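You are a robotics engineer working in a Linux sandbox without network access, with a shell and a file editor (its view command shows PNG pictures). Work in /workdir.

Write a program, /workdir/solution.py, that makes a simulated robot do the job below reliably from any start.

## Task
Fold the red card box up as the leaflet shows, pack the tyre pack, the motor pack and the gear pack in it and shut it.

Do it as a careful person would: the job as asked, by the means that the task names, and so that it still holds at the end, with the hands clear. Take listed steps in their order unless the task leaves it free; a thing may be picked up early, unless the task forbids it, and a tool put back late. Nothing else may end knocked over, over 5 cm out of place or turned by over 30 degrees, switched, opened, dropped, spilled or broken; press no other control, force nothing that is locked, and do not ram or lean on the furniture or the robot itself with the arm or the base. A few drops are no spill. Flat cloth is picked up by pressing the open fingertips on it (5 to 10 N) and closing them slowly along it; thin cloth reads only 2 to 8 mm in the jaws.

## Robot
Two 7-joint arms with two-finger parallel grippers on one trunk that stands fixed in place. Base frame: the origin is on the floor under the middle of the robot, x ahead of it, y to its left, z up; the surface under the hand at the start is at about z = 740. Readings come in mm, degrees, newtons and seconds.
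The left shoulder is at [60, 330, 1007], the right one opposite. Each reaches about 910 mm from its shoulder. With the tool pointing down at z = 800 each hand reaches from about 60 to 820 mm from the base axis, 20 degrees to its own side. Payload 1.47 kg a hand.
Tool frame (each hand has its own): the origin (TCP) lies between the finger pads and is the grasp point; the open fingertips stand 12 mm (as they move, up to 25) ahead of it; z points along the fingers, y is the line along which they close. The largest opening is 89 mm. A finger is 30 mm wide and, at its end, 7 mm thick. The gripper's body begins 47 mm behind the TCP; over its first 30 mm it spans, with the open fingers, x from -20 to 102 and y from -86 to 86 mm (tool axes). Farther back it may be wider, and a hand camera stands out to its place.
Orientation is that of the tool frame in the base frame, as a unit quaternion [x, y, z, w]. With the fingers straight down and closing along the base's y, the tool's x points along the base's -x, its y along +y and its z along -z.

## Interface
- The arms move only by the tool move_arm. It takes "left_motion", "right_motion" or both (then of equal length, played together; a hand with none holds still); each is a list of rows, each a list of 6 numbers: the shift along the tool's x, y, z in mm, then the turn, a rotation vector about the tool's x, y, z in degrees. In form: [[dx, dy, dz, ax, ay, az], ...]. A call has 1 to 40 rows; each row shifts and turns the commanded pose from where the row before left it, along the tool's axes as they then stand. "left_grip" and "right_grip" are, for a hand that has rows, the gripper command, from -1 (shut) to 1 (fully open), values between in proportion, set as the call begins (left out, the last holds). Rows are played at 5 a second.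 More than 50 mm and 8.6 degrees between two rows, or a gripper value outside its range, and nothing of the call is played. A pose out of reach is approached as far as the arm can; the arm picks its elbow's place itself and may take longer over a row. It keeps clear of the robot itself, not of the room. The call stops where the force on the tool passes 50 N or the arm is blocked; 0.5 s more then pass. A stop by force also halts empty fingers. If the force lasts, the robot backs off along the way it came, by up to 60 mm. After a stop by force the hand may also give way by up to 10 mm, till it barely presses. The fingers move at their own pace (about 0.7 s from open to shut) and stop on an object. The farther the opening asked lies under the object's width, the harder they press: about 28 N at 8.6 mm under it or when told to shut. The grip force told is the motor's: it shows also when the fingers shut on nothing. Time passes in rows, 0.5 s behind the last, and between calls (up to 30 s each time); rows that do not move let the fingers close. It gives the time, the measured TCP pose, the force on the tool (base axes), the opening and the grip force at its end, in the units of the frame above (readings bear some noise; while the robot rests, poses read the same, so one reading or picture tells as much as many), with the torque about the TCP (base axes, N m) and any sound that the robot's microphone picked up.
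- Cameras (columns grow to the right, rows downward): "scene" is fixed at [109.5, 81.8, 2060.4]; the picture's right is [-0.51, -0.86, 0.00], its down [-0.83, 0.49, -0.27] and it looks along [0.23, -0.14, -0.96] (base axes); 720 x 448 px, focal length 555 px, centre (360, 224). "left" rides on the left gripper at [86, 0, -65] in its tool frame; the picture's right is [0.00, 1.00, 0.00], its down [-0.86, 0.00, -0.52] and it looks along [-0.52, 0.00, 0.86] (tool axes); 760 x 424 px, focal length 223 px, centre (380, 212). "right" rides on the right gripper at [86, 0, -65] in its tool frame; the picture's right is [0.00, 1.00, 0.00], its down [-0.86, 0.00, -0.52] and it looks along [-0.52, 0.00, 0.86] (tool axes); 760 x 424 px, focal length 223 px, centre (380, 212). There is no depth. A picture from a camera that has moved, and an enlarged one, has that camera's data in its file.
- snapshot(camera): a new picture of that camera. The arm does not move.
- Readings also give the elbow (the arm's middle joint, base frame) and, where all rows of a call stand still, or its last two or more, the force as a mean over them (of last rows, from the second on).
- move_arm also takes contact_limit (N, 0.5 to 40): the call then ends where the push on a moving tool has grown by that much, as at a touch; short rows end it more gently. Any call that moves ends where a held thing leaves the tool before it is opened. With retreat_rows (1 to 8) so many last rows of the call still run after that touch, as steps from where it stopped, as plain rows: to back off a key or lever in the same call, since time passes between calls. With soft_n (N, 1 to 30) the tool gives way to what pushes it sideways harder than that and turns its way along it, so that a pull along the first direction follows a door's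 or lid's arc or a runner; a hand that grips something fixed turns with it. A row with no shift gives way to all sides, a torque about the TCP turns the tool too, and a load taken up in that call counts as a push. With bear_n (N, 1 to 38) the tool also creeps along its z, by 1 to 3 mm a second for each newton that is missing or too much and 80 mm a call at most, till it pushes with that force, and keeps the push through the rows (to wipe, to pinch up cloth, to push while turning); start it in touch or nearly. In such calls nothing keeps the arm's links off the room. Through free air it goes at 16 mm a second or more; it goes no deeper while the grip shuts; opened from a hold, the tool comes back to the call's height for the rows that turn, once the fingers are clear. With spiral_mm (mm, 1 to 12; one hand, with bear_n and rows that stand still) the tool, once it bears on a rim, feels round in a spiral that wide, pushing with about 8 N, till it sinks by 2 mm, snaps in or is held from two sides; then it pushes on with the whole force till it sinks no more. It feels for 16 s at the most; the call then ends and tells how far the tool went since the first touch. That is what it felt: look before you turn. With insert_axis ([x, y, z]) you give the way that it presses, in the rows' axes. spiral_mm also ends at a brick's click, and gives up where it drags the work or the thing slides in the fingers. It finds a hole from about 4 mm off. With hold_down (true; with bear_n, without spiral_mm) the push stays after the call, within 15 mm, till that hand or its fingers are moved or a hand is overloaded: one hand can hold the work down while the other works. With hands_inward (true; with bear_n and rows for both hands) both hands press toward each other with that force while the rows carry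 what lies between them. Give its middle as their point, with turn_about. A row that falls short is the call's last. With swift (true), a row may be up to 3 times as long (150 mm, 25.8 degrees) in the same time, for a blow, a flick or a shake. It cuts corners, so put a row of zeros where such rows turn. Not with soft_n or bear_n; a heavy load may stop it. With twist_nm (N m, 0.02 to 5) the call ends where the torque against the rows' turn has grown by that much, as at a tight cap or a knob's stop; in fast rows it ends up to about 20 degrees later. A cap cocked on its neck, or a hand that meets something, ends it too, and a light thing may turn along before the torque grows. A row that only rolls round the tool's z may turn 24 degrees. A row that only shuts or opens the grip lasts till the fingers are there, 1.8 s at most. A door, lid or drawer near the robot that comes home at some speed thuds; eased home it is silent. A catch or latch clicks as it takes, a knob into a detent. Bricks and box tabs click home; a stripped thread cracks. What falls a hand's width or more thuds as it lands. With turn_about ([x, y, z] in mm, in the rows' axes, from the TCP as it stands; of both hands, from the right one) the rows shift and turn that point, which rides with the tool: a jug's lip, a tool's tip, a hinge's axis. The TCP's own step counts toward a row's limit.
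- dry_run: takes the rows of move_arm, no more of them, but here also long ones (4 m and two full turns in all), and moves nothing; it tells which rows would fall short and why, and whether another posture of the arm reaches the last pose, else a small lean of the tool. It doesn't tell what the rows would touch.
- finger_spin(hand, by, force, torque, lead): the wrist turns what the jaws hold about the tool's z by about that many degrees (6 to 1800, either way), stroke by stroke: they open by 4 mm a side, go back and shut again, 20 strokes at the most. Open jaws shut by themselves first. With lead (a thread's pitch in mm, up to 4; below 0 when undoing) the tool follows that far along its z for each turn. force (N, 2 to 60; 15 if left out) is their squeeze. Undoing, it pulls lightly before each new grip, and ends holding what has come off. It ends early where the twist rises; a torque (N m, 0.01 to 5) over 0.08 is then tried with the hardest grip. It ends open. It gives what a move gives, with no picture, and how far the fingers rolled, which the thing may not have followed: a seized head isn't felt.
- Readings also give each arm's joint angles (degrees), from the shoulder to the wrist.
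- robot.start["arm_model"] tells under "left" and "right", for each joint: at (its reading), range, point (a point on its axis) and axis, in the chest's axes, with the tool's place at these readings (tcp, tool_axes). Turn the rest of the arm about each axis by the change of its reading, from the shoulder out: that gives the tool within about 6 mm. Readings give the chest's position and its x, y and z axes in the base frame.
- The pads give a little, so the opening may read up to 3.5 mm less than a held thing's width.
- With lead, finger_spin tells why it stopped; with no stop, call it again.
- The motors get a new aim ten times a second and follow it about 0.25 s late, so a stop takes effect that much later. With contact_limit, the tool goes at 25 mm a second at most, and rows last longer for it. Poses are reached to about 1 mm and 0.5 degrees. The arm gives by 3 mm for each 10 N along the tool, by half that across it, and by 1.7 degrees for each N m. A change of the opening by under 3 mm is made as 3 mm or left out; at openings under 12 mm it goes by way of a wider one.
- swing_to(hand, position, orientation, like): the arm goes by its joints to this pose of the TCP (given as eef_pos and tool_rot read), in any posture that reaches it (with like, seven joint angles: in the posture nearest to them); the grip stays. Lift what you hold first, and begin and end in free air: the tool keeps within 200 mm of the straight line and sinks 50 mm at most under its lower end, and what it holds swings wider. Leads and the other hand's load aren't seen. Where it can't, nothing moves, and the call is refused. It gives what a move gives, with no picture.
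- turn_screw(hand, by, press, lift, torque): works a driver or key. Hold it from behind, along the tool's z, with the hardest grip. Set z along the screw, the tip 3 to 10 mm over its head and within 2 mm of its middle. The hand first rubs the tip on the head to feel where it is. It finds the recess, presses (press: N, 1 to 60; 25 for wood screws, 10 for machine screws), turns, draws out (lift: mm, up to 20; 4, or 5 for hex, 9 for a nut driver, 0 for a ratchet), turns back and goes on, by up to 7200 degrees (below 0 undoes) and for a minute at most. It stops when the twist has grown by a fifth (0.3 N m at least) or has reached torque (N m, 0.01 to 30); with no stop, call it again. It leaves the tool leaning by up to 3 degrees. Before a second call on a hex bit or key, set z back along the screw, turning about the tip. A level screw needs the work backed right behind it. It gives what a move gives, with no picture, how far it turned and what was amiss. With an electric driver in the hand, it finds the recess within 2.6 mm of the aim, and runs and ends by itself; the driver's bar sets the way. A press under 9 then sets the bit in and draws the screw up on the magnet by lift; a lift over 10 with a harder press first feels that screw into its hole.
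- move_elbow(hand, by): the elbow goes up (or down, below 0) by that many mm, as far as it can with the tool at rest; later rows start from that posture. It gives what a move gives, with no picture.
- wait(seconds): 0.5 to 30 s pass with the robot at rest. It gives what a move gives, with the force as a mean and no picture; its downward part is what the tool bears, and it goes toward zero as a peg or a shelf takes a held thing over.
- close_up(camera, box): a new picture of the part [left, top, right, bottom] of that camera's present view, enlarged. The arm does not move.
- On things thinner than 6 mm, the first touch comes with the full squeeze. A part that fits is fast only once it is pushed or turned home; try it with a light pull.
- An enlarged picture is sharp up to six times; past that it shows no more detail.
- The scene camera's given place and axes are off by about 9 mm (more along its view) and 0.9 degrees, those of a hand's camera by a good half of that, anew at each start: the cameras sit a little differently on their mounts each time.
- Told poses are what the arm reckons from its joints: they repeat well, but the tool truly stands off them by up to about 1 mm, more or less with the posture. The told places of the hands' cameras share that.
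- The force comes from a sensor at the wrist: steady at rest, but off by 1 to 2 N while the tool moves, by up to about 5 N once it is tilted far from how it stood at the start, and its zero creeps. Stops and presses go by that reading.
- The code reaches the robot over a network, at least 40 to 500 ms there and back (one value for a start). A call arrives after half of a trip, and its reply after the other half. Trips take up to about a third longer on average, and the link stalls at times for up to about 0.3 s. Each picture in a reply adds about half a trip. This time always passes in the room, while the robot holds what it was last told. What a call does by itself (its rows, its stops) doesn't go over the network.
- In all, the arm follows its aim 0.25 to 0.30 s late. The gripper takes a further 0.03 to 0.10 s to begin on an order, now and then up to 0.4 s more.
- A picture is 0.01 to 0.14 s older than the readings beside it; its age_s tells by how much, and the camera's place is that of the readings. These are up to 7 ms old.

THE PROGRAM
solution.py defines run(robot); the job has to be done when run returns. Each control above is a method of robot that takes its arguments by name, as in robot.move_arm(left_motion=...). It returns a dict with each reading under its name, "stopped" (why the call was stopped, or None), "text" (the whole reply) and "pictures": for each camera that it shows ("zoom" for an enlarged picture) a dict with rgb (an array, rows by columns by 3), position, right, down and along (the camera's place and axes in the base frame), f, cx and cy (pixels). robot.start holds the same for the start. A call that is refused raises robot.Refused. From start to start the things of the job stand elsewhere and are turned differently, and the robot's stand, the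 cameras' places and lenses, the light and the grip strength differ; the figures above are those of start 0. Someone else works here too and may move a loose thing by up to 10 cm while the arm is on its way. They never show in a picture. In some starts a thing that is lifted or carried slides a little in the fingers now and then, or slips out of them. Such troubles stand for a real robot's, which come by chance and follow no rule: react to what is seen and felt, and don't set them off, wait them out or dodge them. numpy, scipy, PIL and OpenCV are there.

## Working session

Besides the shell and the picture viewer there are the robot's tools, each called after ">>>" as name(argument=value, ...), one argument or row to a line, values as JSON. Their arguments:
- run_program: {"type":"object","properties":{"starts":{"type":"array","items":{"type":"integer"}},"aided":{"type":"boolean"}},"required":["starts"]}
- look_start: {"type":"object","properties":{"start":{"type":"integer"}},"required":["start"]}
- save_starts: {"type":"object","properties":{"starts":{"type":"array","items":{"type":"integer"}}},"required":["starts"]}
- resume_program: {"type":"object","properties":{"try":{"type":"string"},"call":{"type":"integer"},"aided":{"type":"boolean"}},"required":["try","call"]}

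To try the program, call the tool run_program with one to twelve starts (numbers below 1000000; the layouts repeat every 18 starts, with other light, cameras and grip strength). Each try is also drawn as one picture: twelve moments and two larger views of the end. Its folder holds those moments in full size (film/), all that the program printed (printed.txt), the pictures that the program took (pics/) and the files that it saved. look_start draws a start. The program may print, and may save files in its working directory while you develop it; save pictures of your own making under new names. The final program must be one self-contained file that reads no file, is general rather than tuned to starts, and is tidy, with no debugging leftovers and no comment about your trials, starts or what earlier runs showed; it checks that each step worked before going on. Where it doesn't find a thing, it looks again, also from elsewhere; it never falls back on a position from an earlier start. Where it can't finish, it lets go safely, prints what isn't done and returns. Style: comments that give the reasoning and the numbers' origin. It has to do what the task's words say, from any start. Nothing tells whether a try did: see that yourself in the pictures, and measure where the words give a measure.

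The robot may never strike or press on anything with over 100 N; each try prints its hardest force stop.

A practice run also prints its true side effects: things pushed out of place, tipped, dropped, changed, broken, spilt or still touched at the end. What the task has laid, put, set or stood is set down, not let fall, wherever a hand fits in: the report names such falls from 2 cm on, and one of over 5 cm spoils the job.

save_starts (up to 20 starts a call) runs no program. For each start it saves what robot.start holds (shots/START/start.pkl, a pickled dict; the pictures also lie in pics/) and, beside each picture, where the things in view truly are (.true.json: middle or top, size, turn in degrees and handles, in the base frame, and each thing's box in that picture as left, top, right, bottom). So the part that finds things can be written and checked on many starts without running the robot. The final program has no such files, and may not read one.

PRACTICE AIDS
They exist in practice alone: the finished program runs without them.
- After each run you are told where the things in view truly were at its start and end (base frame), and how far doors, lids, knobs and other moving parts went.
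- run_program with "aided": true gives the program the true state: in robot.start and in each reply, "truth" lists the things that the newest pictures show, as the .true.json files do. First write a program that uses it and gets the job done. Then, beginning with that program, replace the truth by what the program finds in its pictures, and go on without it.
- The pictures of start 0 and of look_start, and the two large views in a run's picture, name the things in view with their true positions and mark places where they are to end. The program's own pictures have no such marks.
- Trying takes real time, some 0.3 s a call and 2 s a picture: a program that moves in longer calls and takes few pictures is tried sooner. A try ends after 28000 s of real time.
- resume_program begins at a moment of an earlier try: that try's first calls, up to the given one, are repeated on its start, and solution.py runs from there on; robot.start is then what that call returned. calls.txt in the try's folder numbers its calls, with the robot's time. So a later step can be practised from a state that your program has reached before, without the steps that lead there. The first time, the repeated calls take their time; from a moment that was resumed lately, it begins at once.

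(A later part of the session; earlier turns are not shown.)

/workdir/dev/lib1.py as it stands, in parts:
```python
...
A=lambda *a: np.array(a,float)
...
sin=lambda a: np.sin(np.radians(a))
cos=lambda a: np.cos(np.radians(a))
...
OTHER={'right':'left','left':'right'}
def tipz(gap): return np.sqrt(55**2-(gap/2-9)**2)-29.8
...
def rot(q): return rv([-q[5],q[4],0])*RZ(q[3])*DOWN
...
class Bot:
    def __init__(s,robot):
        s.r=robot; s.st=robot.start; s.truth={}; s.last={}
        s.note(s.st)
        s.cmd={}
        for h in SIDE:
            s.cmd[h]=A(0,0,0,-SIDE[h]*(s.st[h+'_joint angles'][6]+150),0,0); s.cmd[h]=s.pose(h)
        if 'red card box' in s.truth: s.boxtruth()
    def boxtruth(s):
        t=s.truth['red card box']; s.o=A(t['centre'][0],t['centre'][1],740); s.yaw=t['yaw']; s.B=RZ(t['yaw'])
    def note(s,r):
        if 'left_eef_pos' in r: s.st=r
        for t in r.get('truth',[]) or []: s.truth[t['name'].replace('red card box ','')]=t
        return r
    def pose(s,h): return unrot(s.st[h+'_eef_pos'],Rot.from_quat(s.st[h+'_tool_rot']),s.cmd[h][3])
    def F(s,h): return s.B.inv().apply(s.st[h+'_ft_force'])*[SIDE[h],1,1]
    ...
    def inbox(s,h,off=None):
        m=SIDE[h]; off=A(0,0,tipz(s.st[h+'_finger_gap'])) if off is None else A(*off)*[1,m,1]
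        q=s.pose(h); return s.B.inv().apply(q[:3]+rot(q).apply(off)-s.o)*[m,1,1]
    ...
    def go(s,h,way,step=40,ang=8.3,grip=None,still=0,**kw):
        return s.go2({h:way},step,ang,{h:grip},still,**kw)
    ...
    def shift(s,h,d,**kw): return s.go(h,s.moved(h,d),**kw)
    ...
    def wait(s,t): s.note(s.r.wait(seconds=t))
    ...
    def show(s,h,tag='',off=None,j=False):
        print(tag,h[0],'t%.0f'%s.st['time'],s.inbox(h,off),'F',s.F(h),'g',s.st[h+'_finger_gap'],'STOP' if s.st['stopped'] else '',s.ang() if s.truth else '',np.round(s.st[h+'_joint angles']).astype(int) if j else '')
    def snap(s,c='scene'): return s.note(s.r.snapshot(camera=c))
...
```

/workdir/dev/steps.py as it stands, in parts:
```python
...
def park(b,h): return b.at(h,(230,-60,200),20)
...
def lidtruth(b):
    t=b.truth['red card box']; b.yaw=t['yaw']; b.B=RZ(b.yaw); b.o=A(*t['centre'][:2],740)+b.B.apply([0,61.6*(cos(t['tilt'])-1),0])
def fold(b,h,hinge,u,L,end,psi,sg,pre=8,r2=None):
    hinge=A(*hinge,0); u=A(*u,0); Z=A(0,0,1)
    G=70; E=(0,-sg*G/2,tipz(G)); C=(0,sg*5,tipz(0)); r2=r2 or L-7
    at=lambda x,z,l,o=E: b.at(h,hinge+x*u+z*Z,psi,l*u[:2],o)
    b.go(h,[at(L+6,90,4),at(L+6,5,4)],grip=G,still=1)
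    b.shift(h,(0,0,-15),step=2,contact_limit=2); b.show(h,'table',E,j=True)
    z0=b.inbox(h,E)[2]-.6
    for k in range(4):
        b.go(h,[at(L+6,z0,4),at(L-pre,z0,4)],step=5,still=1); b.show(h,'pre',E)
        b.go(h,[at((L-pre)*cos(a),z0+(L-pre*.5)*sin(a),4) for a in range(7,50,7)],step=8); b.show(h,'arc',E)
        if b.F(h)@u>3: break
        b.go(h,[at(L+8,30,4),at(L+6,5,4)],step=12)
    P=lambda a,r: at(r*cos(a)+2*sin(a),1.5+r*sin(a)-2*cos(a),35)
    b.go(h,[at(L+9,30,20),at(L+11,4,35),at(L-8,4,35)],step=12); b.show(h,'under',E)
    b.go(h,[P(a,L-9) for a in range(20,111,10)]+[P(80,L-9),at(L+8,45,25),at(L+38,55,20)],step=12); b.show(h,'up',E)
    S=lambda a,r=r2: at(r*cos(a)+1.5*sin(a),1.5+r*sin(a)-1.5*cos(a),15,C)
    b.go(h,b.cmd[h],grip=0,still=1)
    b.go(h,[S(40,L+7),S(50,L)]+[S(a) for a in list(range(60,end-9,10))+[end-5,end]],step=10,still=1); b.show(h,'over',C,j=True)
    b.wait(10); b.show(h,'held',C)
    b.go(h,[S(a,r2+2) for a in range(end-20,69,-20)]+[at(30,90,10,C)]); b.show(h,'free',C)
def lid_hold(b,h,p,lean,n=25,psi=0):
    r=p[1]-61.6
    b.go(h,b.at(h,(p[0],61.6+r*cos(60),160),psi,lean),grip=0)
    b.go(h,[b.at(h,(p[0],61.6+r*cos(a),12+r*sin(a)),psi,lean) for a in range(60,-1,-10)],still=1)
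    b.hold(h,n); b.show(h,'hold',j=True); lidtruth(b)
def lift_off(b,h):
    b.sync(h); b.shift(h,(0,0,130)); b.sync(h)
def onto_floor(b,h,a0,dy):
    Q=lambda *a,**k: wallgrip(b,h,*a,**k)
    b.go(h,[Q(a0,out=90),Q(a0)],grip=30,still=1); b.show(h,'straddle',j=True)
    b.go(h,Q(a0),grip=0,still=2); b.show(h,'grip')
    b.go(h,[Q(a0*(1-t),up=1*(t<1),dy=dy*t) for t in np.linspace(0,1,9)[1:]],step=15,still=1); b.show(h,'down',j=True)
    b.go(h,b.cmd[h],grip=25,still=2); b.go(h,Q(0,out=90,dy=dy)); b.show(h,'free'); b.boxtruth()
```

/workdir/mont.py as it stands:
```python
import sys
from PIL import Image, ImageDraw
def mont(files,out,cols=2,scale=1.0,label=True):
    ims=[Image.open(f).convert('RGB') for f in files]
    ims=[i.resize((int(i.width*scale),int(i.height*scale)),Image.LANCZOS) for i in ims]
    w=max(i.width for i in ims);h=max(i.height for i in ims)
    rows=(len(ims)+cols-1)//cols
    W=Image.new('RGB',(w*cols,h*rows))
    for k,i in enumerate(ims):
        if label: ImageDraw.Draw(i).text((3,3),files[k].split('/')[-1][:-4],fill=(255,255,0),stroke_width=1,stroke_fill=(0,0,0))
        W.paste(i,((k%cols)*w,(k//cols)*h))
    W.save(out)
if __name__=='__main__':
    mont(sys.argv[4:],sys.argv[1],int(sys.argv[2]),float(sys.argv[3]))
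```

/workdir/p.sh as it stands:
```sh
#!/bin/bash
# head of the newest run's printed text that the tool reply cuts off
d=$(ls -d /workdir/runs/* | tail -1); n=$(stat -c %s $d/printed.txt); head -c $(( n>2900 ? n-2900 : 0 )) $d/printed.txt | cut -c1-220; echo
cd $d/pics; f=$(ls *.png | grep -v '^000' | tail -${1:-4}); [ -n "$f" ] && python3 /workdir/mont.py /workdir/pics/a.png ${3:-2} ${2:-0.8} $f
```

>>> resume_program(
  try="019_start5",
  call=145,
  aided=true,
)

```text
start 5: the program ran to its end; ended at 585 s after 55 calls; force stops 0; side effects: none; picture: runs/021_start5/film.png
truly, at the start (base frame, mm): red card box middle [422.0, 102.0, 741.0], turned -90.0 degrees; tyre pack middle [435.0, -186.0, 751.0], turned -72.0 degrees; red card box inside top [424.0, 102.0, 743.0], turned -90.0 degrees; motor pack middle [506.0, 319.0, 752.0], turned 82.0 degrees; gear pack middle [587.0, 300.0, 750.0], turned -127.0 degrees; red card box right side middle [421.0, -5.0, 741.0], turned to 0.0 degrees (shut 90.0, open 0.0); red card box right back ear middle [503.0, -5.0, 741.0], turned to 0.0 degrees (shut 90.0, open 0.0); red card box right front ear middle [337.0, -4.0, 741.0], turned to -0.0 degrees (shut 90.0, open 0.0); red card box right lid wing middle [583.0, 4.0, 741.0], turned to 0.0 degrees (shut 90.0, open 0.0); red card box back wall middle [504.0, 102.0, 741.0], turned to -0.0 degrees (shut 90.0, open 0.0); red card box front wall middle [340.0, 103.0, 741.0], turned to -0.0 degrees (shut 90.0, open 0.0); red card box lid middle [581.0, 101.0, 741.0], turned to -0.0 degrees (shut 90.0, open 0.0); scrap tray middle [520.0, 450.0, 751.0], turned -93.0 degrees; red card box wall top middle [316.0, 103.0, 741.0], turned to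 -0.0 degrees (shut 90.0, open 0.0); red thumb nut middle [540.0, 587.0, 791.0], turned -90.0 degrees; red card box inner wall middle [292.0, 103.0, 741.0], turned to -0.0 degrees (shut 90.0, open 0.0)
truly, at the end (base frame, mm): red card box middle [437.0, 100.0, 741.0], turned -89.0 degrees; tyre pack middle [435.0, -186.0, 751.0], turned -72.0 degrees; red card box inside top [438.0, 100.0, 743.0], turned -89.0 degrees; motor pack middle [506.0, 319.0, 752.0], turned 82.0 degrees; gear pack middle [587.0, 300.0, 750.0], turned -127.0 degrees; red card box right side middle [438.0, 14.0, 762.0], turned to 90.2 degrees (shut 90.0, open 0.0); red card box left side middle [436.0, 187.0, 762.0], turned to 89.5 degrees (shut 90.0, open 0.0); red card box right back ear middle [497.0, 38.0, 762.0], turned to 85.4 degrees (shut 90.0, open 0.0); red card box right lid wing middle [574.0, 21.0, 809.0], turned to 96.1 degrees (shut 90.0, open 0.0); red card box wall top middle [378.0, 99.0, 783.0], turned to 80.5 degrees (shut 90.0, open 0.0); red card box front wall middle [375.0, 99.0, 762.0], turned to 89.4 degrees (shut 90.0, open 0.0); red card box inner wall middle [382.0, 99.0, 763.0], turned to 98.4 degrees (shut 90.0, open 0.0); red card box left back ear middle [496.0, 164.0, 762.0], turned to 85.6 degrees (shut 90.0, open 0.0); scrap tray middle [520.0, 450.0, 751.0], turned -93.0 degrees; red card box left lid wing middle [573.0, 182.0, 809.0], turned to 96.4 degrees (shut 90.0, open 0.0); red card box back wall middle [516.0, 101.0, 753.0], turned to 33.7 degrees (shut 90.0, open 0.0)
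truly, parts that move: red card box right side turns from 90 (shut) to 0 (open) degrees: 0 at the start, 0 to 90.4 on the way, 90.2 at the end; red card box right back ear turns from 90 (shut) to 0 (open) degrees: 0 at the start, 0 to 85.6 on the way, 85.4 at the end; red card box right front ear turns from 90 (shut) to 0 (open) degrees: -0 at the start, -0 to -0 on the way, -0 at the end; red card box right lid wing turns from 90 (shut) to 0 (open) degrees: 0 at the start, 0 to 160.8 on the way, 96.1 at the end; red card box back wall turns from 90 (shut) to 0 (open) degrees: -0 at the start, -0 to 35.2 on the way, 33.7 at the end; red card box front wall turns from 90 (shut) to 0 (open) degrees: -0 at the start, -0 to 89.4 on the way, 89.4 at the end; red card box lid turns from 90 (shut) to 0 (open) degrees: -0 at the start, -0.1 to 0.2 on the way, -0.1 at the end; red card box wall top turns from 90 (shut) to 0 (open) degrees: -0 at the start, -0 to 80.5 on the way, 80.5 at the end
 57.6 171.1  10.7] F [0.9 0.7 2.4] g 0.0   box 385 98 -89 34 
free r t472 [112.  170.3  89.9] F [-0.3 -0.1 -0.5] g 0.0  RLidWg=96 box 385 98 -89 34 
hold r t486 [ 24.  159.4   3. ] F [10.3 -7.7 24.9] g 0.0   box 385 99 -89 34 [ -18   66   64  101  -58   41 -116]
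table l t491 [120.7 170.4   0.5] F [ 0.6 -0.2  0.3] g 70.0 STOP  box 385 99 -89 34 [ -34   38   50  120  -40   40 -137]
pre l t493 [113.1 171.1  -0.1] F [ 9.1 -0.2  2.1] g 72.0   box 385 99 -89 34 
arc l t495 [105.2 171.2  21.1] F [ 9.  -0.5  1.7] g 72.0  LLidWg=40 box 385 99 -89 34 
under l t498 [108.1 171.2   3.9] F [ 3.6  0.5 -0.1] g 70.8  LLidWg=19 box 385 99 -89 34 
up l t503 [152.8 171.3  54.7] F [ 1.   0.1 -0.1] g 70.0  LLidWg=46 box 385 99 -89 34 
over l t509 [ 57.8 171.5  10.7] F [ 2.  -1.3  3.3] g 0.0  LLidWg=162 box 385 99 -89 34 [ -44   44   59  121  -38   36 -142]
held l t520 [ 58.  171.5  10.9] F [1.9 1.1 2.5] g 0.0   box 385 99 -89 34 
free l t522 [112.6 170.6  90.1] F [ 1.   0.  -0.1] g 0.0  LLidWg=96 box 385 99 -89 34 
  !! off left 35 [-15.1, 43.3, 42.1, 97.7, -27.1, 51.0, -53.6]
table l t530 [  3.2 263.8  35.5] F [ 0.  -0.6 -0.1] g 70.0 STOP  box 386 99 -89 34 [-16  43  42  98 -26  50 -54]
pre l t532 [ 32.2 246.3  37.4] F [-1.8 10.7  0.3] g 70.0   box 386 99 -89 34 
arc l t535 [ 36.4 238.3  53.6] F [-0.3 15.6 -8.4] g 70.0   box 386 99 -89 34 
  !! off left 19 [7.6, 76.4, 33.2, 29.5, -20.3, 107.8, -64.1]
under l t537 [ 28.5 260.5   9.7] F [ 0.7  0.  -0.5] g 70.0   box 386 99 -89 34 
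  !! off left 16 [0.3, 59.4, 34.7, 54.6, -23.1, 88.9, -60.7]
up l t542 [ 28.2 302.5  62.8] F [ 0.3  0.1 -0.6] g 70.0   box 386 99 -89 34 
  !! off left 17 [0.2, 59.2, 34.7, 54.9, -23.1, 88.6, -60.7]
  !! off left 19 [-9.6, 48.7, 38.2, 88.2, -26.9, 64.9, -53.3]
over l t548 [ 29.1 210.2   9.4] F [ 0.3 -0.4  0. ] g 0.0   box 386 99 -89 34 [-10  49  38  88 -27  65 -53]
held l t560 [ 29.2 210.1   9.5] F [ 0.1 -0.3  0.3] g 0.0   box 386 99 -89 34 
  !! off left 15 [-6.8, 46.1, 38.2, 76.0, -25.7, 73.7, -56.1]
free l t562 [ 27.4 260.3  96.2] F [ 0.5 -0.2 -0.3] g 0.0   box 386 99 -89 34 
  !! off right 18 [-21.5, 58.0, 74.6, 99.4, -48.7, 52.2, -117.8]
straddle r t573 [86.3 29.  45.3] F [-0.  -0.1 -0.6] g 30.0   box 386 99 -89 34 [ -20   44   72  121  -53   56 -100]
grip r t575 [86.3 29.  45.6] F [-0.  -0.1 -0.7] g 2.8   box 386 99 -89 34 
down r t578 [85.9 70.1 20.3] F [-0.1  0.2  1. ] g 2.8   box 437 100 -89  [ -6  33  56 131 -96  48 -58]
free r t581 [86.7 18.8 92.7] F [0.4 0.2 0.8] g 24.8   box 437 100 -89
```

```bash
cd /workdir; ./p.sh 4 1.0 2; d=$(ls -d runs/* | tail -1); python3 mont.py pics/a.png 2 1.0 $(ls $d/pics/*.png | tail -3) $(ls $d/film/* | tail -1)
```

```text
hold l t435 [ 29.5 160.1   3.2] F [ 5.5 -9.4 25.3] g 0.0  bW=34 fW=89 inW=98 LbE=86 LfE=90 LS=90 RbE=86 RS=90 Wtop=80 box 384 98 -89 34 [ -41   42   55  126  -21   25 -156]
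table r t440 [120.8 169.4   0.3] F [-0.1 -0.1 -0.6] g 70.4 STOP  box 384 98 -89 34 [ -13   61   62   95  -59   60 -114]
pre r t442 [112.6 169.8  -0.2] F [ 9.2 -2.7  2.6] g 72.4   box 384 98 -89 
```

View /workdir/pics/a.png

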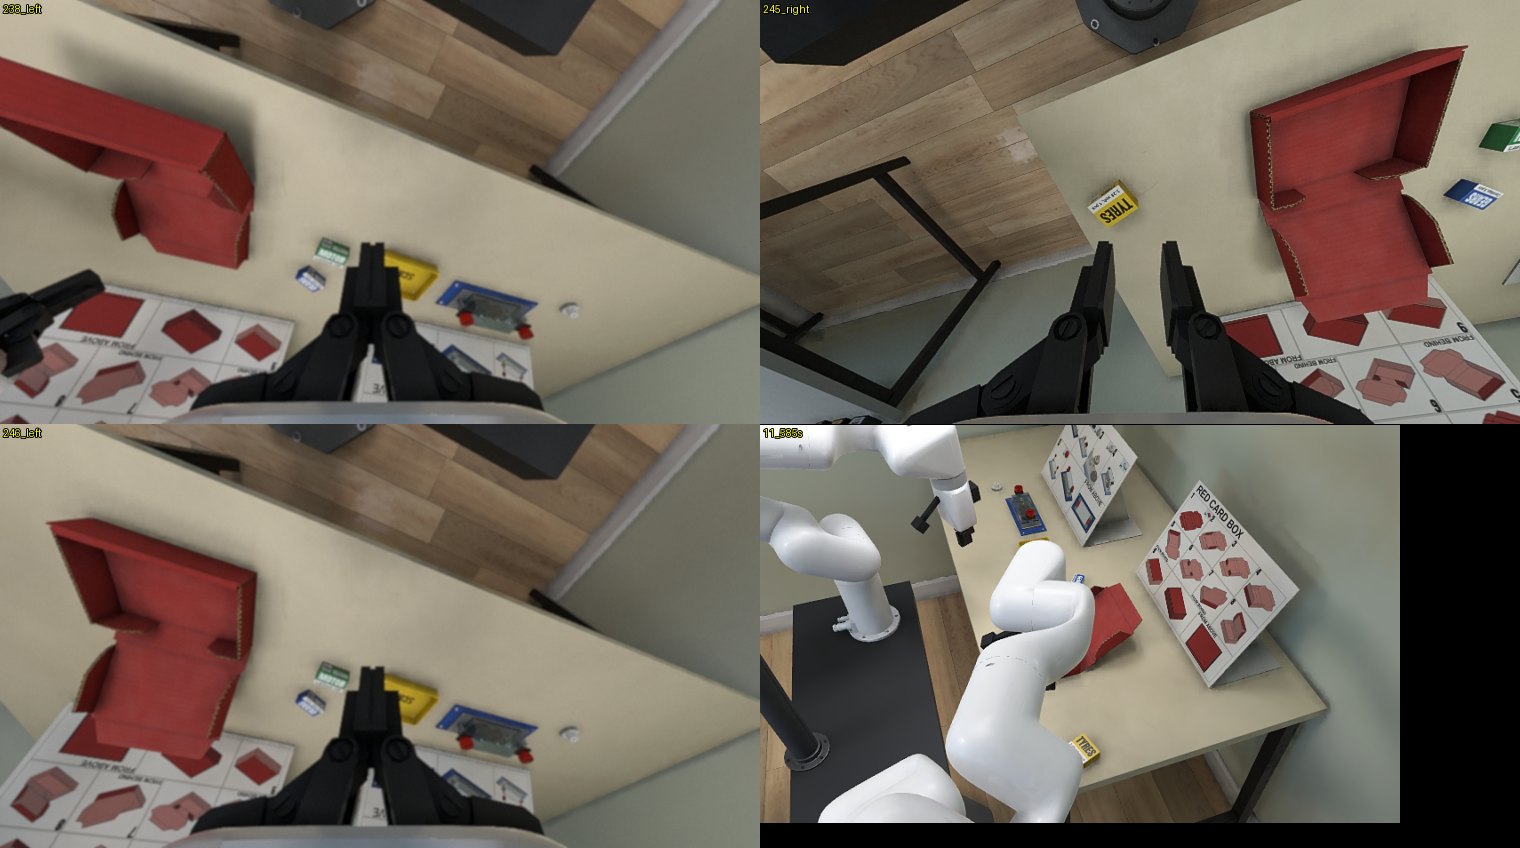

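```bash
cd /workdir; grep -E " 52[0-9]\.| 51[0-9]\." runs/021_start5/calls.txt | tr '\n' ';'; python3 - <<'EOF'
s=open('dev/steps.py').read()
i=s.index("def fold"); j=s.index("def lid_hold")
s=s[:i]+'''def fold(b,h,hinge,u,L,end,psi,sg,pre=8,r2=None,G=44,l1=7,l2=10):
    hinge=A(*hinge,0); u=A(*u,0); Z=A(0,0,1)
    E=(0,-sg*G/2,tipz(G)); C=(0,sg*5,tipz(0)); r2=r2 or L-7
    at=lambda x,z,l=l1,o=E: b.at(h,hinge+x*u+z*Z,psi,l*u[:2],o)
    b.go(h,[at(L+6,90),at(L+6,5)],grip=G,still=1)
    b.shift(h,(0,0,-15),step=2,contact_limit=2); b.show(h,'table',E,j=True)
    z0=b.inbox(h,E)[2]-.6
    for k in range(4):
        b.go(h,[at(L+6,z0),at(L-pre,z0)],step=5,still=1); b.show(h,'pre',E)
        b.go(h,[at((L-pre)*cos(a),z0+(L-pre*.5)*sin(a)) for a in range(7,57,7)]+[at(0,L*.72),at(-L*.2,L*.7)],step=8); b.show(h,'arc',E)
        if b.F(h)@u>1.5: break
        b.go(h,[at(0,L+10),at(L+8,L),at(L+6,5)],step=12)
    b.go(h,[at(0,L*.75),at(L*.5,L+12),at(L+G/2+10,L+12)],step=12); b.show(h,'up',E)
    S=lambda a,r=r2: at(r*cos(a)+1.5*sin(a),1.5+r*sin(a)-1.5*cos(a),l2,C)
    b.go(h,b.cmd[h],grip=0,still=1)
    b.go(h,[S(40,L+7),S(50,L)]+[S(a) for a in list(range(60,end-9,10))+[end-5,end]],step=10,still=1); b.show(h,'over',C,j=True)
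    b.wait(10); b.show(h,'held',C)
    b.go(h,[S(a,r2+2) for a in range(end-20,69,-20)]+[at(30,90,10,C)]); b.show(h,'free',C)
def lidpt(bw,la,s,off=1.5):
    "point on the lid's outer face, s from its hinge"
    p=bw+la
    return A(0,61.6+41.2*cos(bw)+s*cos(p)+off*sin(p),1.5+41.2*sin(bw)+s*sin(p)-off*cos(p))
def close(b,h,bw0):
    g=OTHER[h]
    W=lambda out: b.at(g,A(45,-58.4,28)+out*A(sin(40),0,cos(40)),90,(40,0))
    b.go(g,[W(70),W(0)],grip=30,still=1); b.go(g,W(0),grip=0,still=2); b.show(g,'grip',j=True)
    T=(15,0,tipz(0)); s=98
    P=lambda bw,la,l,dx=0: b.at(h,lidpt(bw,la,s)+[0,dx,0],0,(0,l),T)
    b.go(h,[b.at(h,lidpt(bw0,0,s)+[0,45,110],0,(0,15),T),P(bw0,0,15,40)],grip=0); b.show(h,'behind',T,j=True)
    b.go(h,[P(a,0,15) for a in np.linspace(bw0,80,8)],step=12,still=1); b.show(h,'wall',T)
    for la in (20,40,60):
        b.go(h,[P(80+a/10,a,15-a/6) for a in np.linspace(la-20,la,4)[1:]],step=12,still=1); b.show(h,'lid',T)
    b.go(g,W(0),grip=25,still=2); b.go(g,W(90)); b.show(g,'left')
    for bw,la in ((86,70),(87,76),(87,82),(88,86),(89,89),(90,90),(90,91)):
        b.go(h,P(bw,la,5),step=6,still=2); b.show(h,'lid',T)
    b.snap(g); b.wait(10)
    b.shift(h,(0,0,5),still=2); b.show(h,'off',T)
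    b.shift(h,(0,0,100),step=10); b.show(h,'off',T); b.snap(h)
'''+s[j:]
open('dev/steps.py','w').write(s)
EOF
cat > dev/e6.py <<'EOF'
def run(robot):
    b=Bot(robot); b.snap('right'); lidtruth(b)
    b.go('left',b.at('left',(200,160,150)))
    lift_off(b,'right'); lid_hold(b,'right',(35,150),(30,0))
    b.go('left',b.at('left',(60,260,150),90))
    fold(b,'left',(45,215.6),(0,1),32.5,175,90,-1)
    b.go('left',[b.at('left',(60,260,180),90),park(b,'left')])
    lift_off(b,'right'); lidtruth(b); b.snap('left')
    if b.truth['red card box']['tilt']>5: onto_floor(b,'right',b.truth['red card box']['tilt'],30)
    b.go('right',b.at('right',(60,100,220))); b.snap('right'); b.boxtruth()
    close(b,'right',b.truth['back wall']['now'])
    b.snap('left')
EOF
cat dev/lib1.py dev/steps.py dev/e6.py > solution.py
```

```text
175 520.2 s wait;176 522.4 s move_arm;177 525.9 s move_arm;178 528.2 s move_arm;179 529.7 s move_arm;
```

>>> resume_program(
  try="021_start5",
  call=176,
  aided=true,
)

```text
start 5: the program ran to its end; ended at 676 s after 62 calls; force stops 0; side effects: none; picture: runs/022_start5/film.png
truly, at the start (base frame, mm): red card box middle [422.0, 102.0, 741.0], turned -90.0 degrees; tyre pack middle [435.0, -186.0, 751.0], turned -72.0 degrees; red card box inside top [424.0, 102.0, 743.0], turned -90.0 degrees; motor pack middle [506.0, 319.0, 752.0], turned 82.0 degrees; gear pack middle [587.0, 300.0, 750.0], turned -127.0 degrees; red card box right side middle [421.0, -5.0, 741.0], turned to 0.0 degrees (shut 90.0, open 0.0); red card box right back ear middle [503.0, -5.0, 741.0], turned to 0.0 degrees (shut 90.0, open 0.0); red card box right front ear middle [337.0, -4.0, 741.0], turned to -0.0 degrees (shut 90.0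, open 0.0); red card box right lid wing middle [583.0, 4.0, 741.0], turned to 0.0 degrees (shut 90.0, open 0.0); red card box back wall middle [504.0, 102.0, 741.0], turned to -0.0 degrees (shut 90.0, open 0.0); red card box front wall middle [340.0, 103.0, 741.0], turned to -0.0 degrees (shut 90.0, open 0.0); red card box lid middle [581.0, 101.0, 741.0], turned to -0.0 degrees (shut 90.0, open 0.0); scrap tray middle [520.0, 450.0, 751.0], turned -93.0 degrees; red card box wall top middle [316.0, 103.0, 741.0], turned to -0.0 degrees (shut 90.0, open 0.0); red thumb nut middle [540.0, 587.0, 791.0], turned -90.0 degrees; red card box inner wall middle [292.0, 103.0, 741.0], turned to -0.0 degrees (shut 90.0, open 0.0)
truly, at the end (base frame, mm): red card box middle [408.0, 100.0, 741.0], turned -88.0 degrees; tyre pack middle [435.0, -186.0, 751.0], turned -72.0 degrees; red card box inside top [409.0, 100.0, 743.0], turned -88.0 degrees; motor pack middle [506.0, 319.0, 752.0], turned 82.0 degrees; gear pack middle [587.0, 300.0, 750.0], turned -127.0 degrees; red card box left side middle [404.0, 186.0, 762.0], turned to 89.5 degrees (shut 90.0, open 0.0); red card box wall top middle [349.0, 97.0, 783.0], turned to 80.9 degrees (shut 90.0, open 0.0); red card box inner wall middle [353.0, 98.0, 763.0], turned to 98.0 degrees (shut 90.0, open 0.0); red card box front wall middle [346.0, 97.0, 762.0], turned to 89.4 degrees (shut 90.0, open 0.0); red card box left back ear middle [465.0, 165.0, 762.0], turned to 85.5 degrees (shut 90.0, open 0.0); red card box left lid wing middle [541.0, 185.0, 809.0], turned to 96.3 degrees (shut 90.0, open 0.0); red card box back wall middle [486.0, 103.0, 753.0], turned to 33.7 degrees (shut 90.0, open 0.0); red card box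 right side middle [411.0, 13.0, 762.0], turned to 89.8 degrees (shut 90.0, open 0.0); red card box right back ear middle [470.0, 39.0, 762.0], turned to 85.4 degrees (shut 90.0, open 0.0); red card box lid middle [550.0, 105.0, 796.0], turned to -0.1 degrees (shut 90.0, open 0.0); red card box right lid wing middle [547.0, 25.0, 809.0], turned to 96.1 degrees (shut 90.0, open 0.0)
truly, parts that move: red card box right side turns from 90 (shut) to 0 (open) degrees: 0 at the start, 0 to 90.4 on the way, 89.8 at the end; red card box right back ear turns from 90 (shut) to 0 (open) degrees: 0 at the start, 0 to 85.6 on the way, 85.4 at the end; red card box right front ear turns from 90 (shut) to 0 (open) degrees: -0 at the start, -0 to -0 on the way, -0 at the end; red card box right lid wing turns from 90 (shut) to 0 (open) degrees: 0 at the start, 0 to 160.8 on the way, 96.1 at the end; red card box back wall turns from 90 (shut) to 0 (open) degrees: -0 at the start, -0 to 35.2 on the way, 33.7 at the end; red card box front wall turns from 90 (shut) to 0 (open) degrees: -0 at the start, -0 to 89.5 on the way, 89.4 at the end; red card box lid turns from 90 (shut) to 0 (open) degrees: -0 at the start, -0.1 to 0.2 on the way, -0.1 at the end; red card box wall top turns from 90 (shut) to 0 (open) degrees: -0 at the start, -0 to 81 on the way, 80.9 at the end
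20   42   71  121  -52   55 -102]
grip r t612 [86.4 28.7 45.5] F [-0.1  0.2 -0.4] g 2.8   box 385 98 -88 34 
down r t615 [85.8 39.5 20. ] F [0.2 0.1 0.2] g 2.8   box 405 99 -88  [ -5  29  58 135 -96  46 -55]
free r t618 [ 87.1 -10.1  92.6] F [0.4 0.5 0.6] g 24.8   box 405 99 -88  
grip l t628 [ 44.7 -56.2  28.7] F [1.7 0.9 0.4] g 9.6   box 407 99 -88  [ -11   -2   26  159   79   40 -144]
  !! off right 144 [27.3, 63.6, 45.0, 23.7, -34.3, 104.6, -136.7]
behind r t630 [ 28.1 157.4 201.2] F [-0.1  0.5 -1. ] g 0.0   box 407 100 -88  [  27   64   45   24  -34  105 -137]
  !! off right 134 [0.6, 33.1, 60.9, 81.4, -21.9, 86.1, -121.4]
wall r t635 [ 28.8  19.3 246.5] F [-0.2  0.2 -1.2] g 0.0   box 407 100 -88  
  !! off right 130 [-5.8, 24.2, 65.5, 94.4, -18.5, 78.1, -119.5]
lid r t637 [ 28.5 -19.1 241.1] F [ 0.1  0.3 -0.9] g 0.0   box 407 100 -88  
  !! off right 125 [-11.3, 16.1, 70.0, 105.3, -14.9, 70.2, -118.7]
lid r t639 [ 28.5 -52.9 223.4] F [-0.2 -0.4 -0.9] g 0.0   box 408 100 -88  
  !! off right 120 [-14.2, 9.9, 73.0, 114.7, -12.8, 61.9, -117.6]
lid r t642 [ 28.6 -77.7 193.7] F [ 0.   0.2 -0.8] g 0.0   box 408 100 -88  
left l t645 [102.8 -55.7  97.3] F [1.4 1.  0.6] g 24.4   box 408 100 -88  
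  !! off right 119 [-14.7, 10.7, 74.0, 117.0, -14.0, 59.6, -116.0]
lid r t647 [ 28.8 -84.4 178.9] F [ 0.2  0.1 -0.6] g 0.0   box 408 100 -88  
  !! off right 118 [-13.5, 11.6, 73.2, 118.5, -15.2, 57.9, -114.7]
lid r t649 [ 28.3 -88.5 167.1] F [ 0.2 -0.  -0.7] g 0.0   box 408 100 -88  
  !! off right 117 [-12.4, 12.6, 72.1, 119.7, -16.6, 56.4, -113.6]
lid r t651 [ 28.3 -89.5 156.6] F [-0.4 -0.1 -0.7] g 0.0   box 408 100 -88  
  !! off right 116 [-11.2, 13.6, 71.1, 120.4, -17.9, 55.3, -112.4]
lid r t653 [ 28.  -91.2 147.9] F [-0.2  0.3 -0.6] g 0.0   box 408 100 -88  
  !! off right 116 [-10.3, 14.5, 70.2, 121.0, -19.0, 54.4, -111.6]
lid r t655 [ 28.  -91.2 141.2] F [-0.2  0.2 -0.5] g 0.0   box 408 100 -88  
  !! off right 115 [-9.9, 14.8, 69.8, 121.2, -19.5, 54.1, -111.3]
lid r t656 [ 27.9 -91.5 137.9] F [-0.1  0.1 -0.5] g 0.0   box 408 100 -88  
  !! off right 115 [-9.6, 15.1, 69.5, 121.3, -19.8, 53.8, -111.0]
lid r t658 [ 28.1 -91.1 135.9] F [ 0.   0.4 -0.3] g 0.0   box 408 100 -88  
  !! off right 116 [-10.5, 14.2, 70.4, 121.3, -18.7, 54.3, -111.7]
off r t671 [ 28.6 -92.4 140.7] F [-0.1  0.1 -0.7] g 0.0   box 408 100 -88  
  !! off right 123 [-19.5, -7.2, 74.5, 112.7, 5.6, 68.0, -129.0]
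off r t674 [  28.4 -105.1  240.9] F [-0.4  0.2 -0.2] g 0.0   box 408 100 -88
```

```bash
cd /workdir; ./p.sh 4 1.0 2; d=$(ls -d runs/* | tail -1); python3 mont.py pics/a.png 2 1.0 $(ls $d/pics/*.png | tail -4) $(ls $d/film/* | tail -2)
```

```text
  !! off right 16 [-21.6, 58.1, 74.9, 99.5, -49.1, 52.4, -117.3]
hold r t536 [ 34.4 150.2   3.4] F [ 8.9 -6.6 24.8] g 0.0  bW=34 fW=89 inW=98 LbE=86 LfE=90 LLidWg=96 LS=90 RbE=86 RLidWg=96 RS=90 Wtop=80 box 386 99 -89 34 [ -24   68   64  108  -57   31 -120]
table l t544 [ 45.5 255.1   0.7] F [ 0.1 -0.2 -0.1] g 44.0 STOP  box 386 99 -89 34 [-14  49  40  91 -32  60 -53]
pre l t545 [ 45.6 246.3   2.4] F [-0.5  7.7 -0.5] g 45.6  LidFl=3 box 386 99 -89 34 
arc l t549 [ 45.4 210.9  23. ] F [ 0.1 -0.4 -0.5] g 44.0  LidFl=0 box 385 98 -88 34 
pre l t553 [ 45.3 245.7   1.5] F [-0.8  6.2 -0.2] g 45.2   box 385 98 -88 34 
arc l t557 [ 45.7 210.3  23.4] F [0.4 0.  0. ] g 44.0   box 384 98 -88 34 
pre l t562 [ 45.4 244.9   0.9] F [-0.9  5.7 -0.2] g 45.2   box 385 98 -88 34 
arc l t565 [ 45.  211.2  23.4] F [ 0.6 -0.4 -0.1] g 44.0   box 384 98 -88 34 
pre l t569 [ 45.2 245.1   1.3] F [-0.6  4.9 -0.1] g 45.2   box 385 98 -88 34 
arc l t572 [ 45.  211.6  23.4] F [ 0.5 -0.3  0.1] g 44.0   box 385 98 -88 34 
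up l t579 [ 45.4 282.9  44.3] F [ 0.1 -0.1  0.1] g 44.0   box 385 98 -88 34 
over l t
```

View /workdir/pics/a.png

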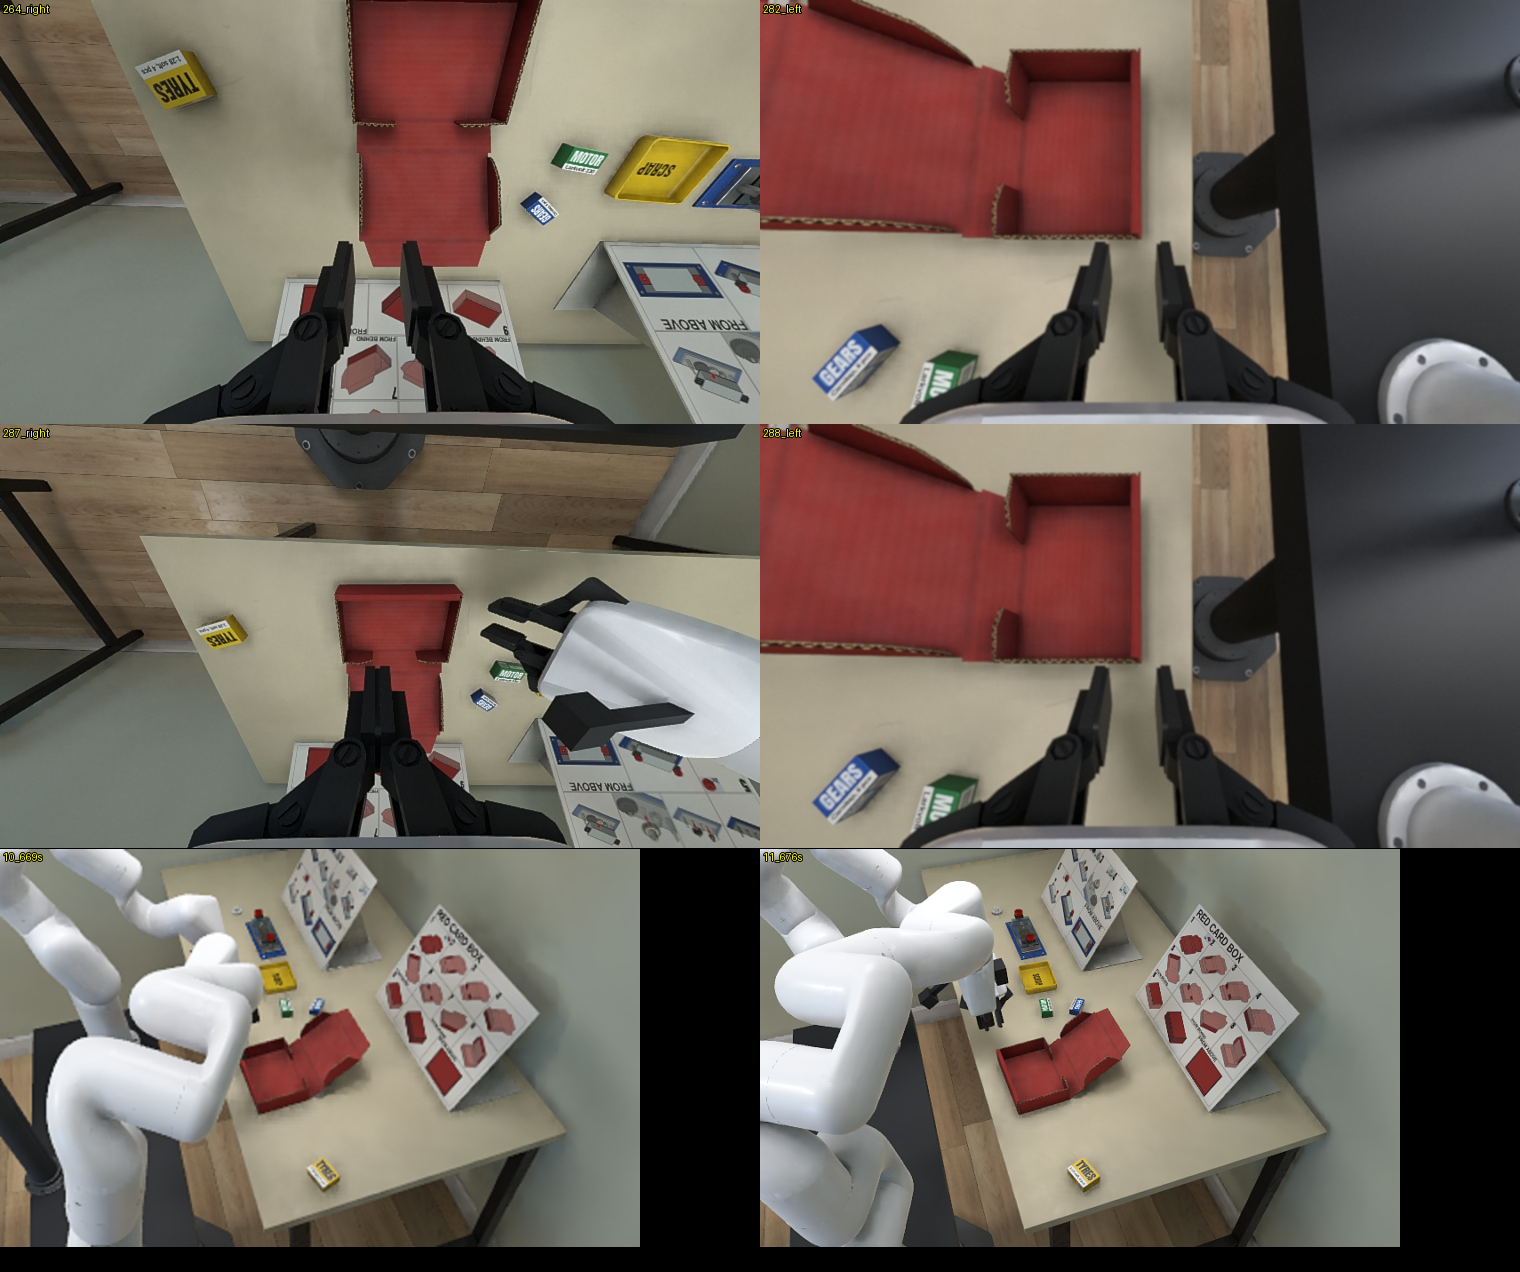

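```bash
cd /workdir; python3 - <<'EOF'
s=open('dev/lib1.py').read()
s=s.replace("""        s.cmd[h]=s.pose(h)
    def sync""","""        s.cmd[h]=s.pose(h)
        for k in range(2):
            f=np.array(s.st[h+'_ft_force'])*[1,1,0]
            if np.linalg.norm(f)<2.5: break
            print('   lateral',s.F(h))
            d=rot(s.cmd[h]).inv().apply(f/1.7)
            r=s.note(s.r.move_arm(**{h+'_motion':[[float(x) for x in d]+[0,0,0]]+[[0]*6]*4},bear_n=n,hold_down=True,insert_axis=[float(x) for x in ax]))
        s.cmd[h]=s.pose(h)
    def sync""")
open('dev/lib1.py','w').write(s)
s=open('dev/steps.py').read()
i=s.index("def fold"); j=s.index("    b.go(h,[at(0,L*.75)")
s=s[:i]+'''def fold(b,h,hinge,u,L,end,psi,sg,pres=(9,11,13,15),r2=None,G=34,l1=10,l2=10):
    hinge=A(*hinge,0); u=A(*u,0); Z=A(0,0,1)
    E=(0,-sg*G/2,tipz(G)); C=(0,sg*5,tipz(0)); r2=r2 or L-7
    at=lambda x,z,l=l1,o=E: b.at(h,hinge+x*u+z*Z,psi,l*u[:2],o)
    b.go(h,[at(L+6,90),at(L+6,6)],grip=G,still=1)
    b.shift(h,(0,0,-15),step=2,contact_limit=2); b.show(h,'table',E,j=True)
    z0=b.inbox(h,E)[2]-.5; f0=b.F(h)
    for N in pres:
        x,z=L-3,z0
        b.go(h,at(L+6,z0),step=5)
        for k in range(4):
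            b.go(h,at(x,z),step=5,still=2); f=b.F(h)-f0; b.show(h,'pre',E)
            if f@u>N-1: break
            x-=min(6,(N-f@u)/1.4); z+=np.clip((f[2]-2.5)/5,-1,.5)
        p=b.inbox(h,E)-hinge; R=p@u; dx=x-R
        b.go(h,[at(R*cos(a)+dx*(1-a/110),z+R*sin(a)*.97) for a in range(7,57,7)]+[at(0,L*.72),at(-L*.2,L*.7)],step=8); b.show(h,'arc',E)
        if b.F(h)@u>1.5: break
        b.go(h,[at(0,L+10),at(L+8,L),at(L+6,5)],step=12)
'''+s[j:]
s=s.replace("b.at(h,lidpt(bw0,0,s)+[0,45,110],0,(0,15),T),P(bw0,0,15,40)]","b.at(h,lidpt(bw0,0,s)+[0,35,75],0,(0,0),T),P(bw0,0,0,35)]").replace("P(a,0,15)","P(a,0,0)").replace("a,15-a/6)","a,0)").replace("P(bw,la,5)","P(bw,la,0)")
s=s.replace("def lid_hold(b,h,p,lean,n=25","def lid_hold(b,h,p,lean,n=35")
open('dev/steps.py','w').write(s)
EOF
cat > dev/e6.py <<'EOF'
def run(robot):
    b=Bot(robot); b.snap('right'); lidtruth(b)
    lid_hold(b,'right',(0,135),(42,-10))
    b.go('left',b.at('left',(60,260,150),90))
    fold(b,'left',(20,215.6),(0,1),32.5,175,90,-1,pres=(6,8,10,12,14),l2=15)
    b.go('left',[b.at('left',(60,260,180),90),b.at('left',(200,160,150))])
    b.snap('left')
EOF
cat dev/lib1.py dev/steps.py dev/e6.py > solution.py
```

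```text
(no output)
```

>>> resume_program(
  try="019_start5",
  call=145,
  aided=true,
)

```text
start 5: the program ran to its end; ended at 501 s after 28 calls; force stops 0; side effects: post box lid is still touched; post box right side is still touched; picture: runs/023_start5/film.png
truly, at the start (base frame, mm): red card box middle [422.0, 102.0, 741.0], turned -90.0 degrees; tyre pack middle [435.0, -186.0, 751.0], turned -72.0 degrees; red card box inside top [424.0, 102.0, 743.0], turned -90.0 degrees; motor pack middle [506.0, 319.0, 752.0], turned 82.0 degrees; gear pack middle [587.0, 300.0, 750.0], turned -127.0 degrees; red card box right side middle [421.0, -5.0, 741.0], turned to 0.0 degrees (shut 90.0, open 0.0); red card box right back ear middle [503.0, -5.0, 741.0], turned to 0.0 degrees (shut 90.0, open 0.0); red card box right front ear middle [337.0, -4.0, 741.0], turned to -0.0 degrees (shut 90.0, open 0.0); red card box right lid wing middle [583.0, 4.0, 741.0], turned to 0.0 degrees (shut 90.0, open 0.0); red card box back wall middle [504.0, 102.0, 741.0], turned to -0.0 degrees (shut 90.0, open 0.0); red card box front wall middle [340.0, 103.0, 741.0], turned to -0.0 degrees (shut 90.0, open 0.0); red card box lid middle [581.0, 101.0, 741.0], turned to -0.0 degrees (shut 90.0, open 0.0); scrap tray middle [520.0, 450.0, 751.0], turned -93.0 degrees; red card box wall top middle [316.0, 103.0, 741.0], turned to -0.0 degrees (shut 90.0, open 0.0); red thumb nut middle [540.0, 587.0, 791.0], turned -90.0 degrees; red card box inner wall middle [292.0, 103.0, 741.0], turned to -0.0 degrees (shut 90.0, open 0.0)
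truly, at the end (base frame, mm): red card box middle [380.0, 98.0, 772.0], turned -89.0 degrees; red card box inside top [383.0, 98.0, 772.0], turned -89.0 degrees; motor pack middle [506.0, 319.0, 752.0], turned 82.0 degrees; gear pack middle [587.0, 300.0, 750.0], turned -127.0 degrees; red card box lid middle [532.0, 101.0, 741.0], turned to 0.2 degrees (shut 90.0, open 0.0); red card box back wall middle [455.0, 100.0, 741.0], turned to 29.1 degrees (shut 90.0, open 0.0); red card box right back ear middle [444.0, 36.0, 761.0], turned to 85.5 degrees (shut 90.0, open 0.0); red card box lid flap middle [585.0, 102.0, 757.0], turned to 101.9 degrees (shut 90.0, open 0.0); red card box right lid wing middle [536.0, 4.0, 742.0], turned to 0.5 degrees (shut 90.0, open 0.0); red card box left back ear middle [442.0, 163.0, 760.0], turned to 85.7 degrees (shut 90.0, open 0.0); red card box left lid wing middle [533.0, 198.0, 742.0], turned to 0.4 degrees (shut 90.0, open 0.0); red card box right side middle [392.0, 11.0, 790.0], turned to 88.4 degrees (shut 90.0, open 0.0); red card box left side middle [389.0, 185.0, 790.0], turned to 89.6 degrees (shut 90.0, open 0.0); red card box wall top middle [350.0, 98.0, 836.0], turned to 80.5 degrees (shut 90.0, open 0.0); red card box front wall middle [337.0, 98.0, 820.0], turned to 89.3 degrees (shut 90.0, open 0.0); scrap tray middle [520.0, 450.0, 751.0], turned -93.0 degrees
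truly, parts that move: red card box right side turns from 90 (shut) to 0 (open) degrees: 0 at the start, 0 to 90.4 on the way, 88.4 at the end; red card box right back ear turns from 90 (shut) to 0 (open) degrees: 0 at the start, 0 to 85.6 on the way, 85.5 at the end; red card box right front ear turns from 90 (shut) to 0 (open) degrees: -0 at the start, -0 to -0 on the way, -0 at the end; red card box right lid wing turns from 90 (shut) to 0 (open) degrees: 0 at the start, 0 to 0.5 on the way, 0.5 at the end; red card box back wall turns from 90 (shut) to 0 (open) degrees: -0 at the start, -0 to 35.2 on the way, 29.1 at the end; red card box front wall turns from 90 (shut) to 0 (open) degrees: -0 at the start, -0 to 89.4 on the way, 89.3 at the end; red card box lid turns from 90 (shut) to 0 (open) degrees: -0 at the start, -0 to 0.2 on the way, 0.2 at the end; red card box wall top turns from 90 (shut) to 0 (open) degrees: -0 at the start, -0 to 80.5 on the way, 80.5 at the end
   lateral [11.7 -6.2 36.6]
hold r t438 [ -1.6 134.    6.4] F [-0.8  1.2 34.7] g 0.0  bW=30 fW=89 inW=98 LbE=86 LfE=90 LS=90 RbE=86 RS=89 Wtop=80 box 381 99 -89 30 [-22  68  55 112 -88   6 -93]
table l t444 [ 20.1 253.5   0.9] F [ 0.5 -0.2  0.1] g 34.0 STOP  box 381 99 -89 30 [-132  -53  140   83   37   68  -91]
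pre l t447 [ 19.9 247.3   1.4] F [-1.   5.5 -0.4] g 35.2   box 381 99 -89 30 
arc l t451 [ 19.9 209.1  22.2] F [ 0.4 -0.2 -0.2] g 34.0   box 381 99 -89 30 
pre l t457 [ 20.2 247.6   0.9] F [0.3 4.4 1.5] g 34.8   box 381 99 -89 30 
pre l t459 [ 20.  246.8   0.9] F [-0.9  8.4 -0.1] g 35.6   box 381 99 -89 30 
arc l t462 [ 19.9 209.6  21.6] F [ 0.5 -0.4 -0.3] g 34.0  LidFl=6 box 381 99 -89 30 
pre l t469 [ 20.  247.4   1. ] F [-0.1  4.1 -0.2] g 34.8   box 381 99 -89 30 
pre l t470 [ 20.1 246.5   2. ] F [-0.4  9.3  0.1] g 35.6  LidFl=8 box 381 99 -89 30 
arc l t473 [ 20.  211.7  25.3] F [0.5 3.5 3. ] g 34.8  LidFl=100 box 381 98 -89 30 
up l t476 [ 19.9 275.5  44.5] F [ 0.6 -0.3 -0.2] g 34.0  LidFl=50 box 381 98 -89 30 
over l t483 [ 20.3 191.2   7.9] F [ 1.2 -0.6  5.5] g 0.0  LidFl=168 box 381 98 -89 29 [-129  -50  139   88   37   71  -91]
held l t494 [ 20.2 191.2   7.5] F [ 1.4 -0.5  4.8] g 0.0   box 381 98 -89 29 
free l t496 [ 20.1 245.6  89. ] F [ 0.5 -0.9 -0.5] g 0.0  LidFl=102 box 380 98 -89 29
```

```bash
cd /workdir; ./p.sh 4 1.0 2
```

```text
(no output)
```

```bash
cd /workdir; tail -1 runs/023_start5/calls.txt; python3 - <<'EOF'
s=open('dev/steps.py').read()
s=s.replace("dx*(1-a/110)","dx*min(1,(75-a)/35)").replace("x,z=L-3,z0","x,z=L-N/1.6,z0-.7").replace("pres=(9,11,13,15)","pres=(11,13,13,15)")
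open('dev/steps.py','w').write(s)
EOF
cat > dev/e6.py <<'EOF'
def run(robot):
    b=Bot(robot); lidtruth(b)
    lift_off(b,'right'); lid_hold(b,'right',(30,165),(25,0)); fold(b,'left',(82.3,171),(1,0),33,165,0,1)
    b.go('left',b.at('left',(200,160,150))); lift_off(b,'right'); b.go('right',b.at('right',(200,160,150))); lidtruth(b)
    lid_hold(b,'left',(30,165),(25,0)); fold(b,'right',(82.3,171),(1,0),33,165,0,1)
    lift_off(b,'left'); b.go('left',park(b,'left')); lidtruth(b); b.snap('left')
    if b.truth['red card box']['tilt']>5: onto_floor(b,'right',b.truth['red card box']['tilt'],30)
    b.go('right',b.at('right',(60,100,200))); b.snap('right'); b.boxtruth()
    close(b,'right',b.truth['back wall']['now'])
    b.snap('left')
EOF
cat dev/lib1.py dev/steps.py dev/e6.py > solution.py
```

```text
173 500.7 s snapshot
```

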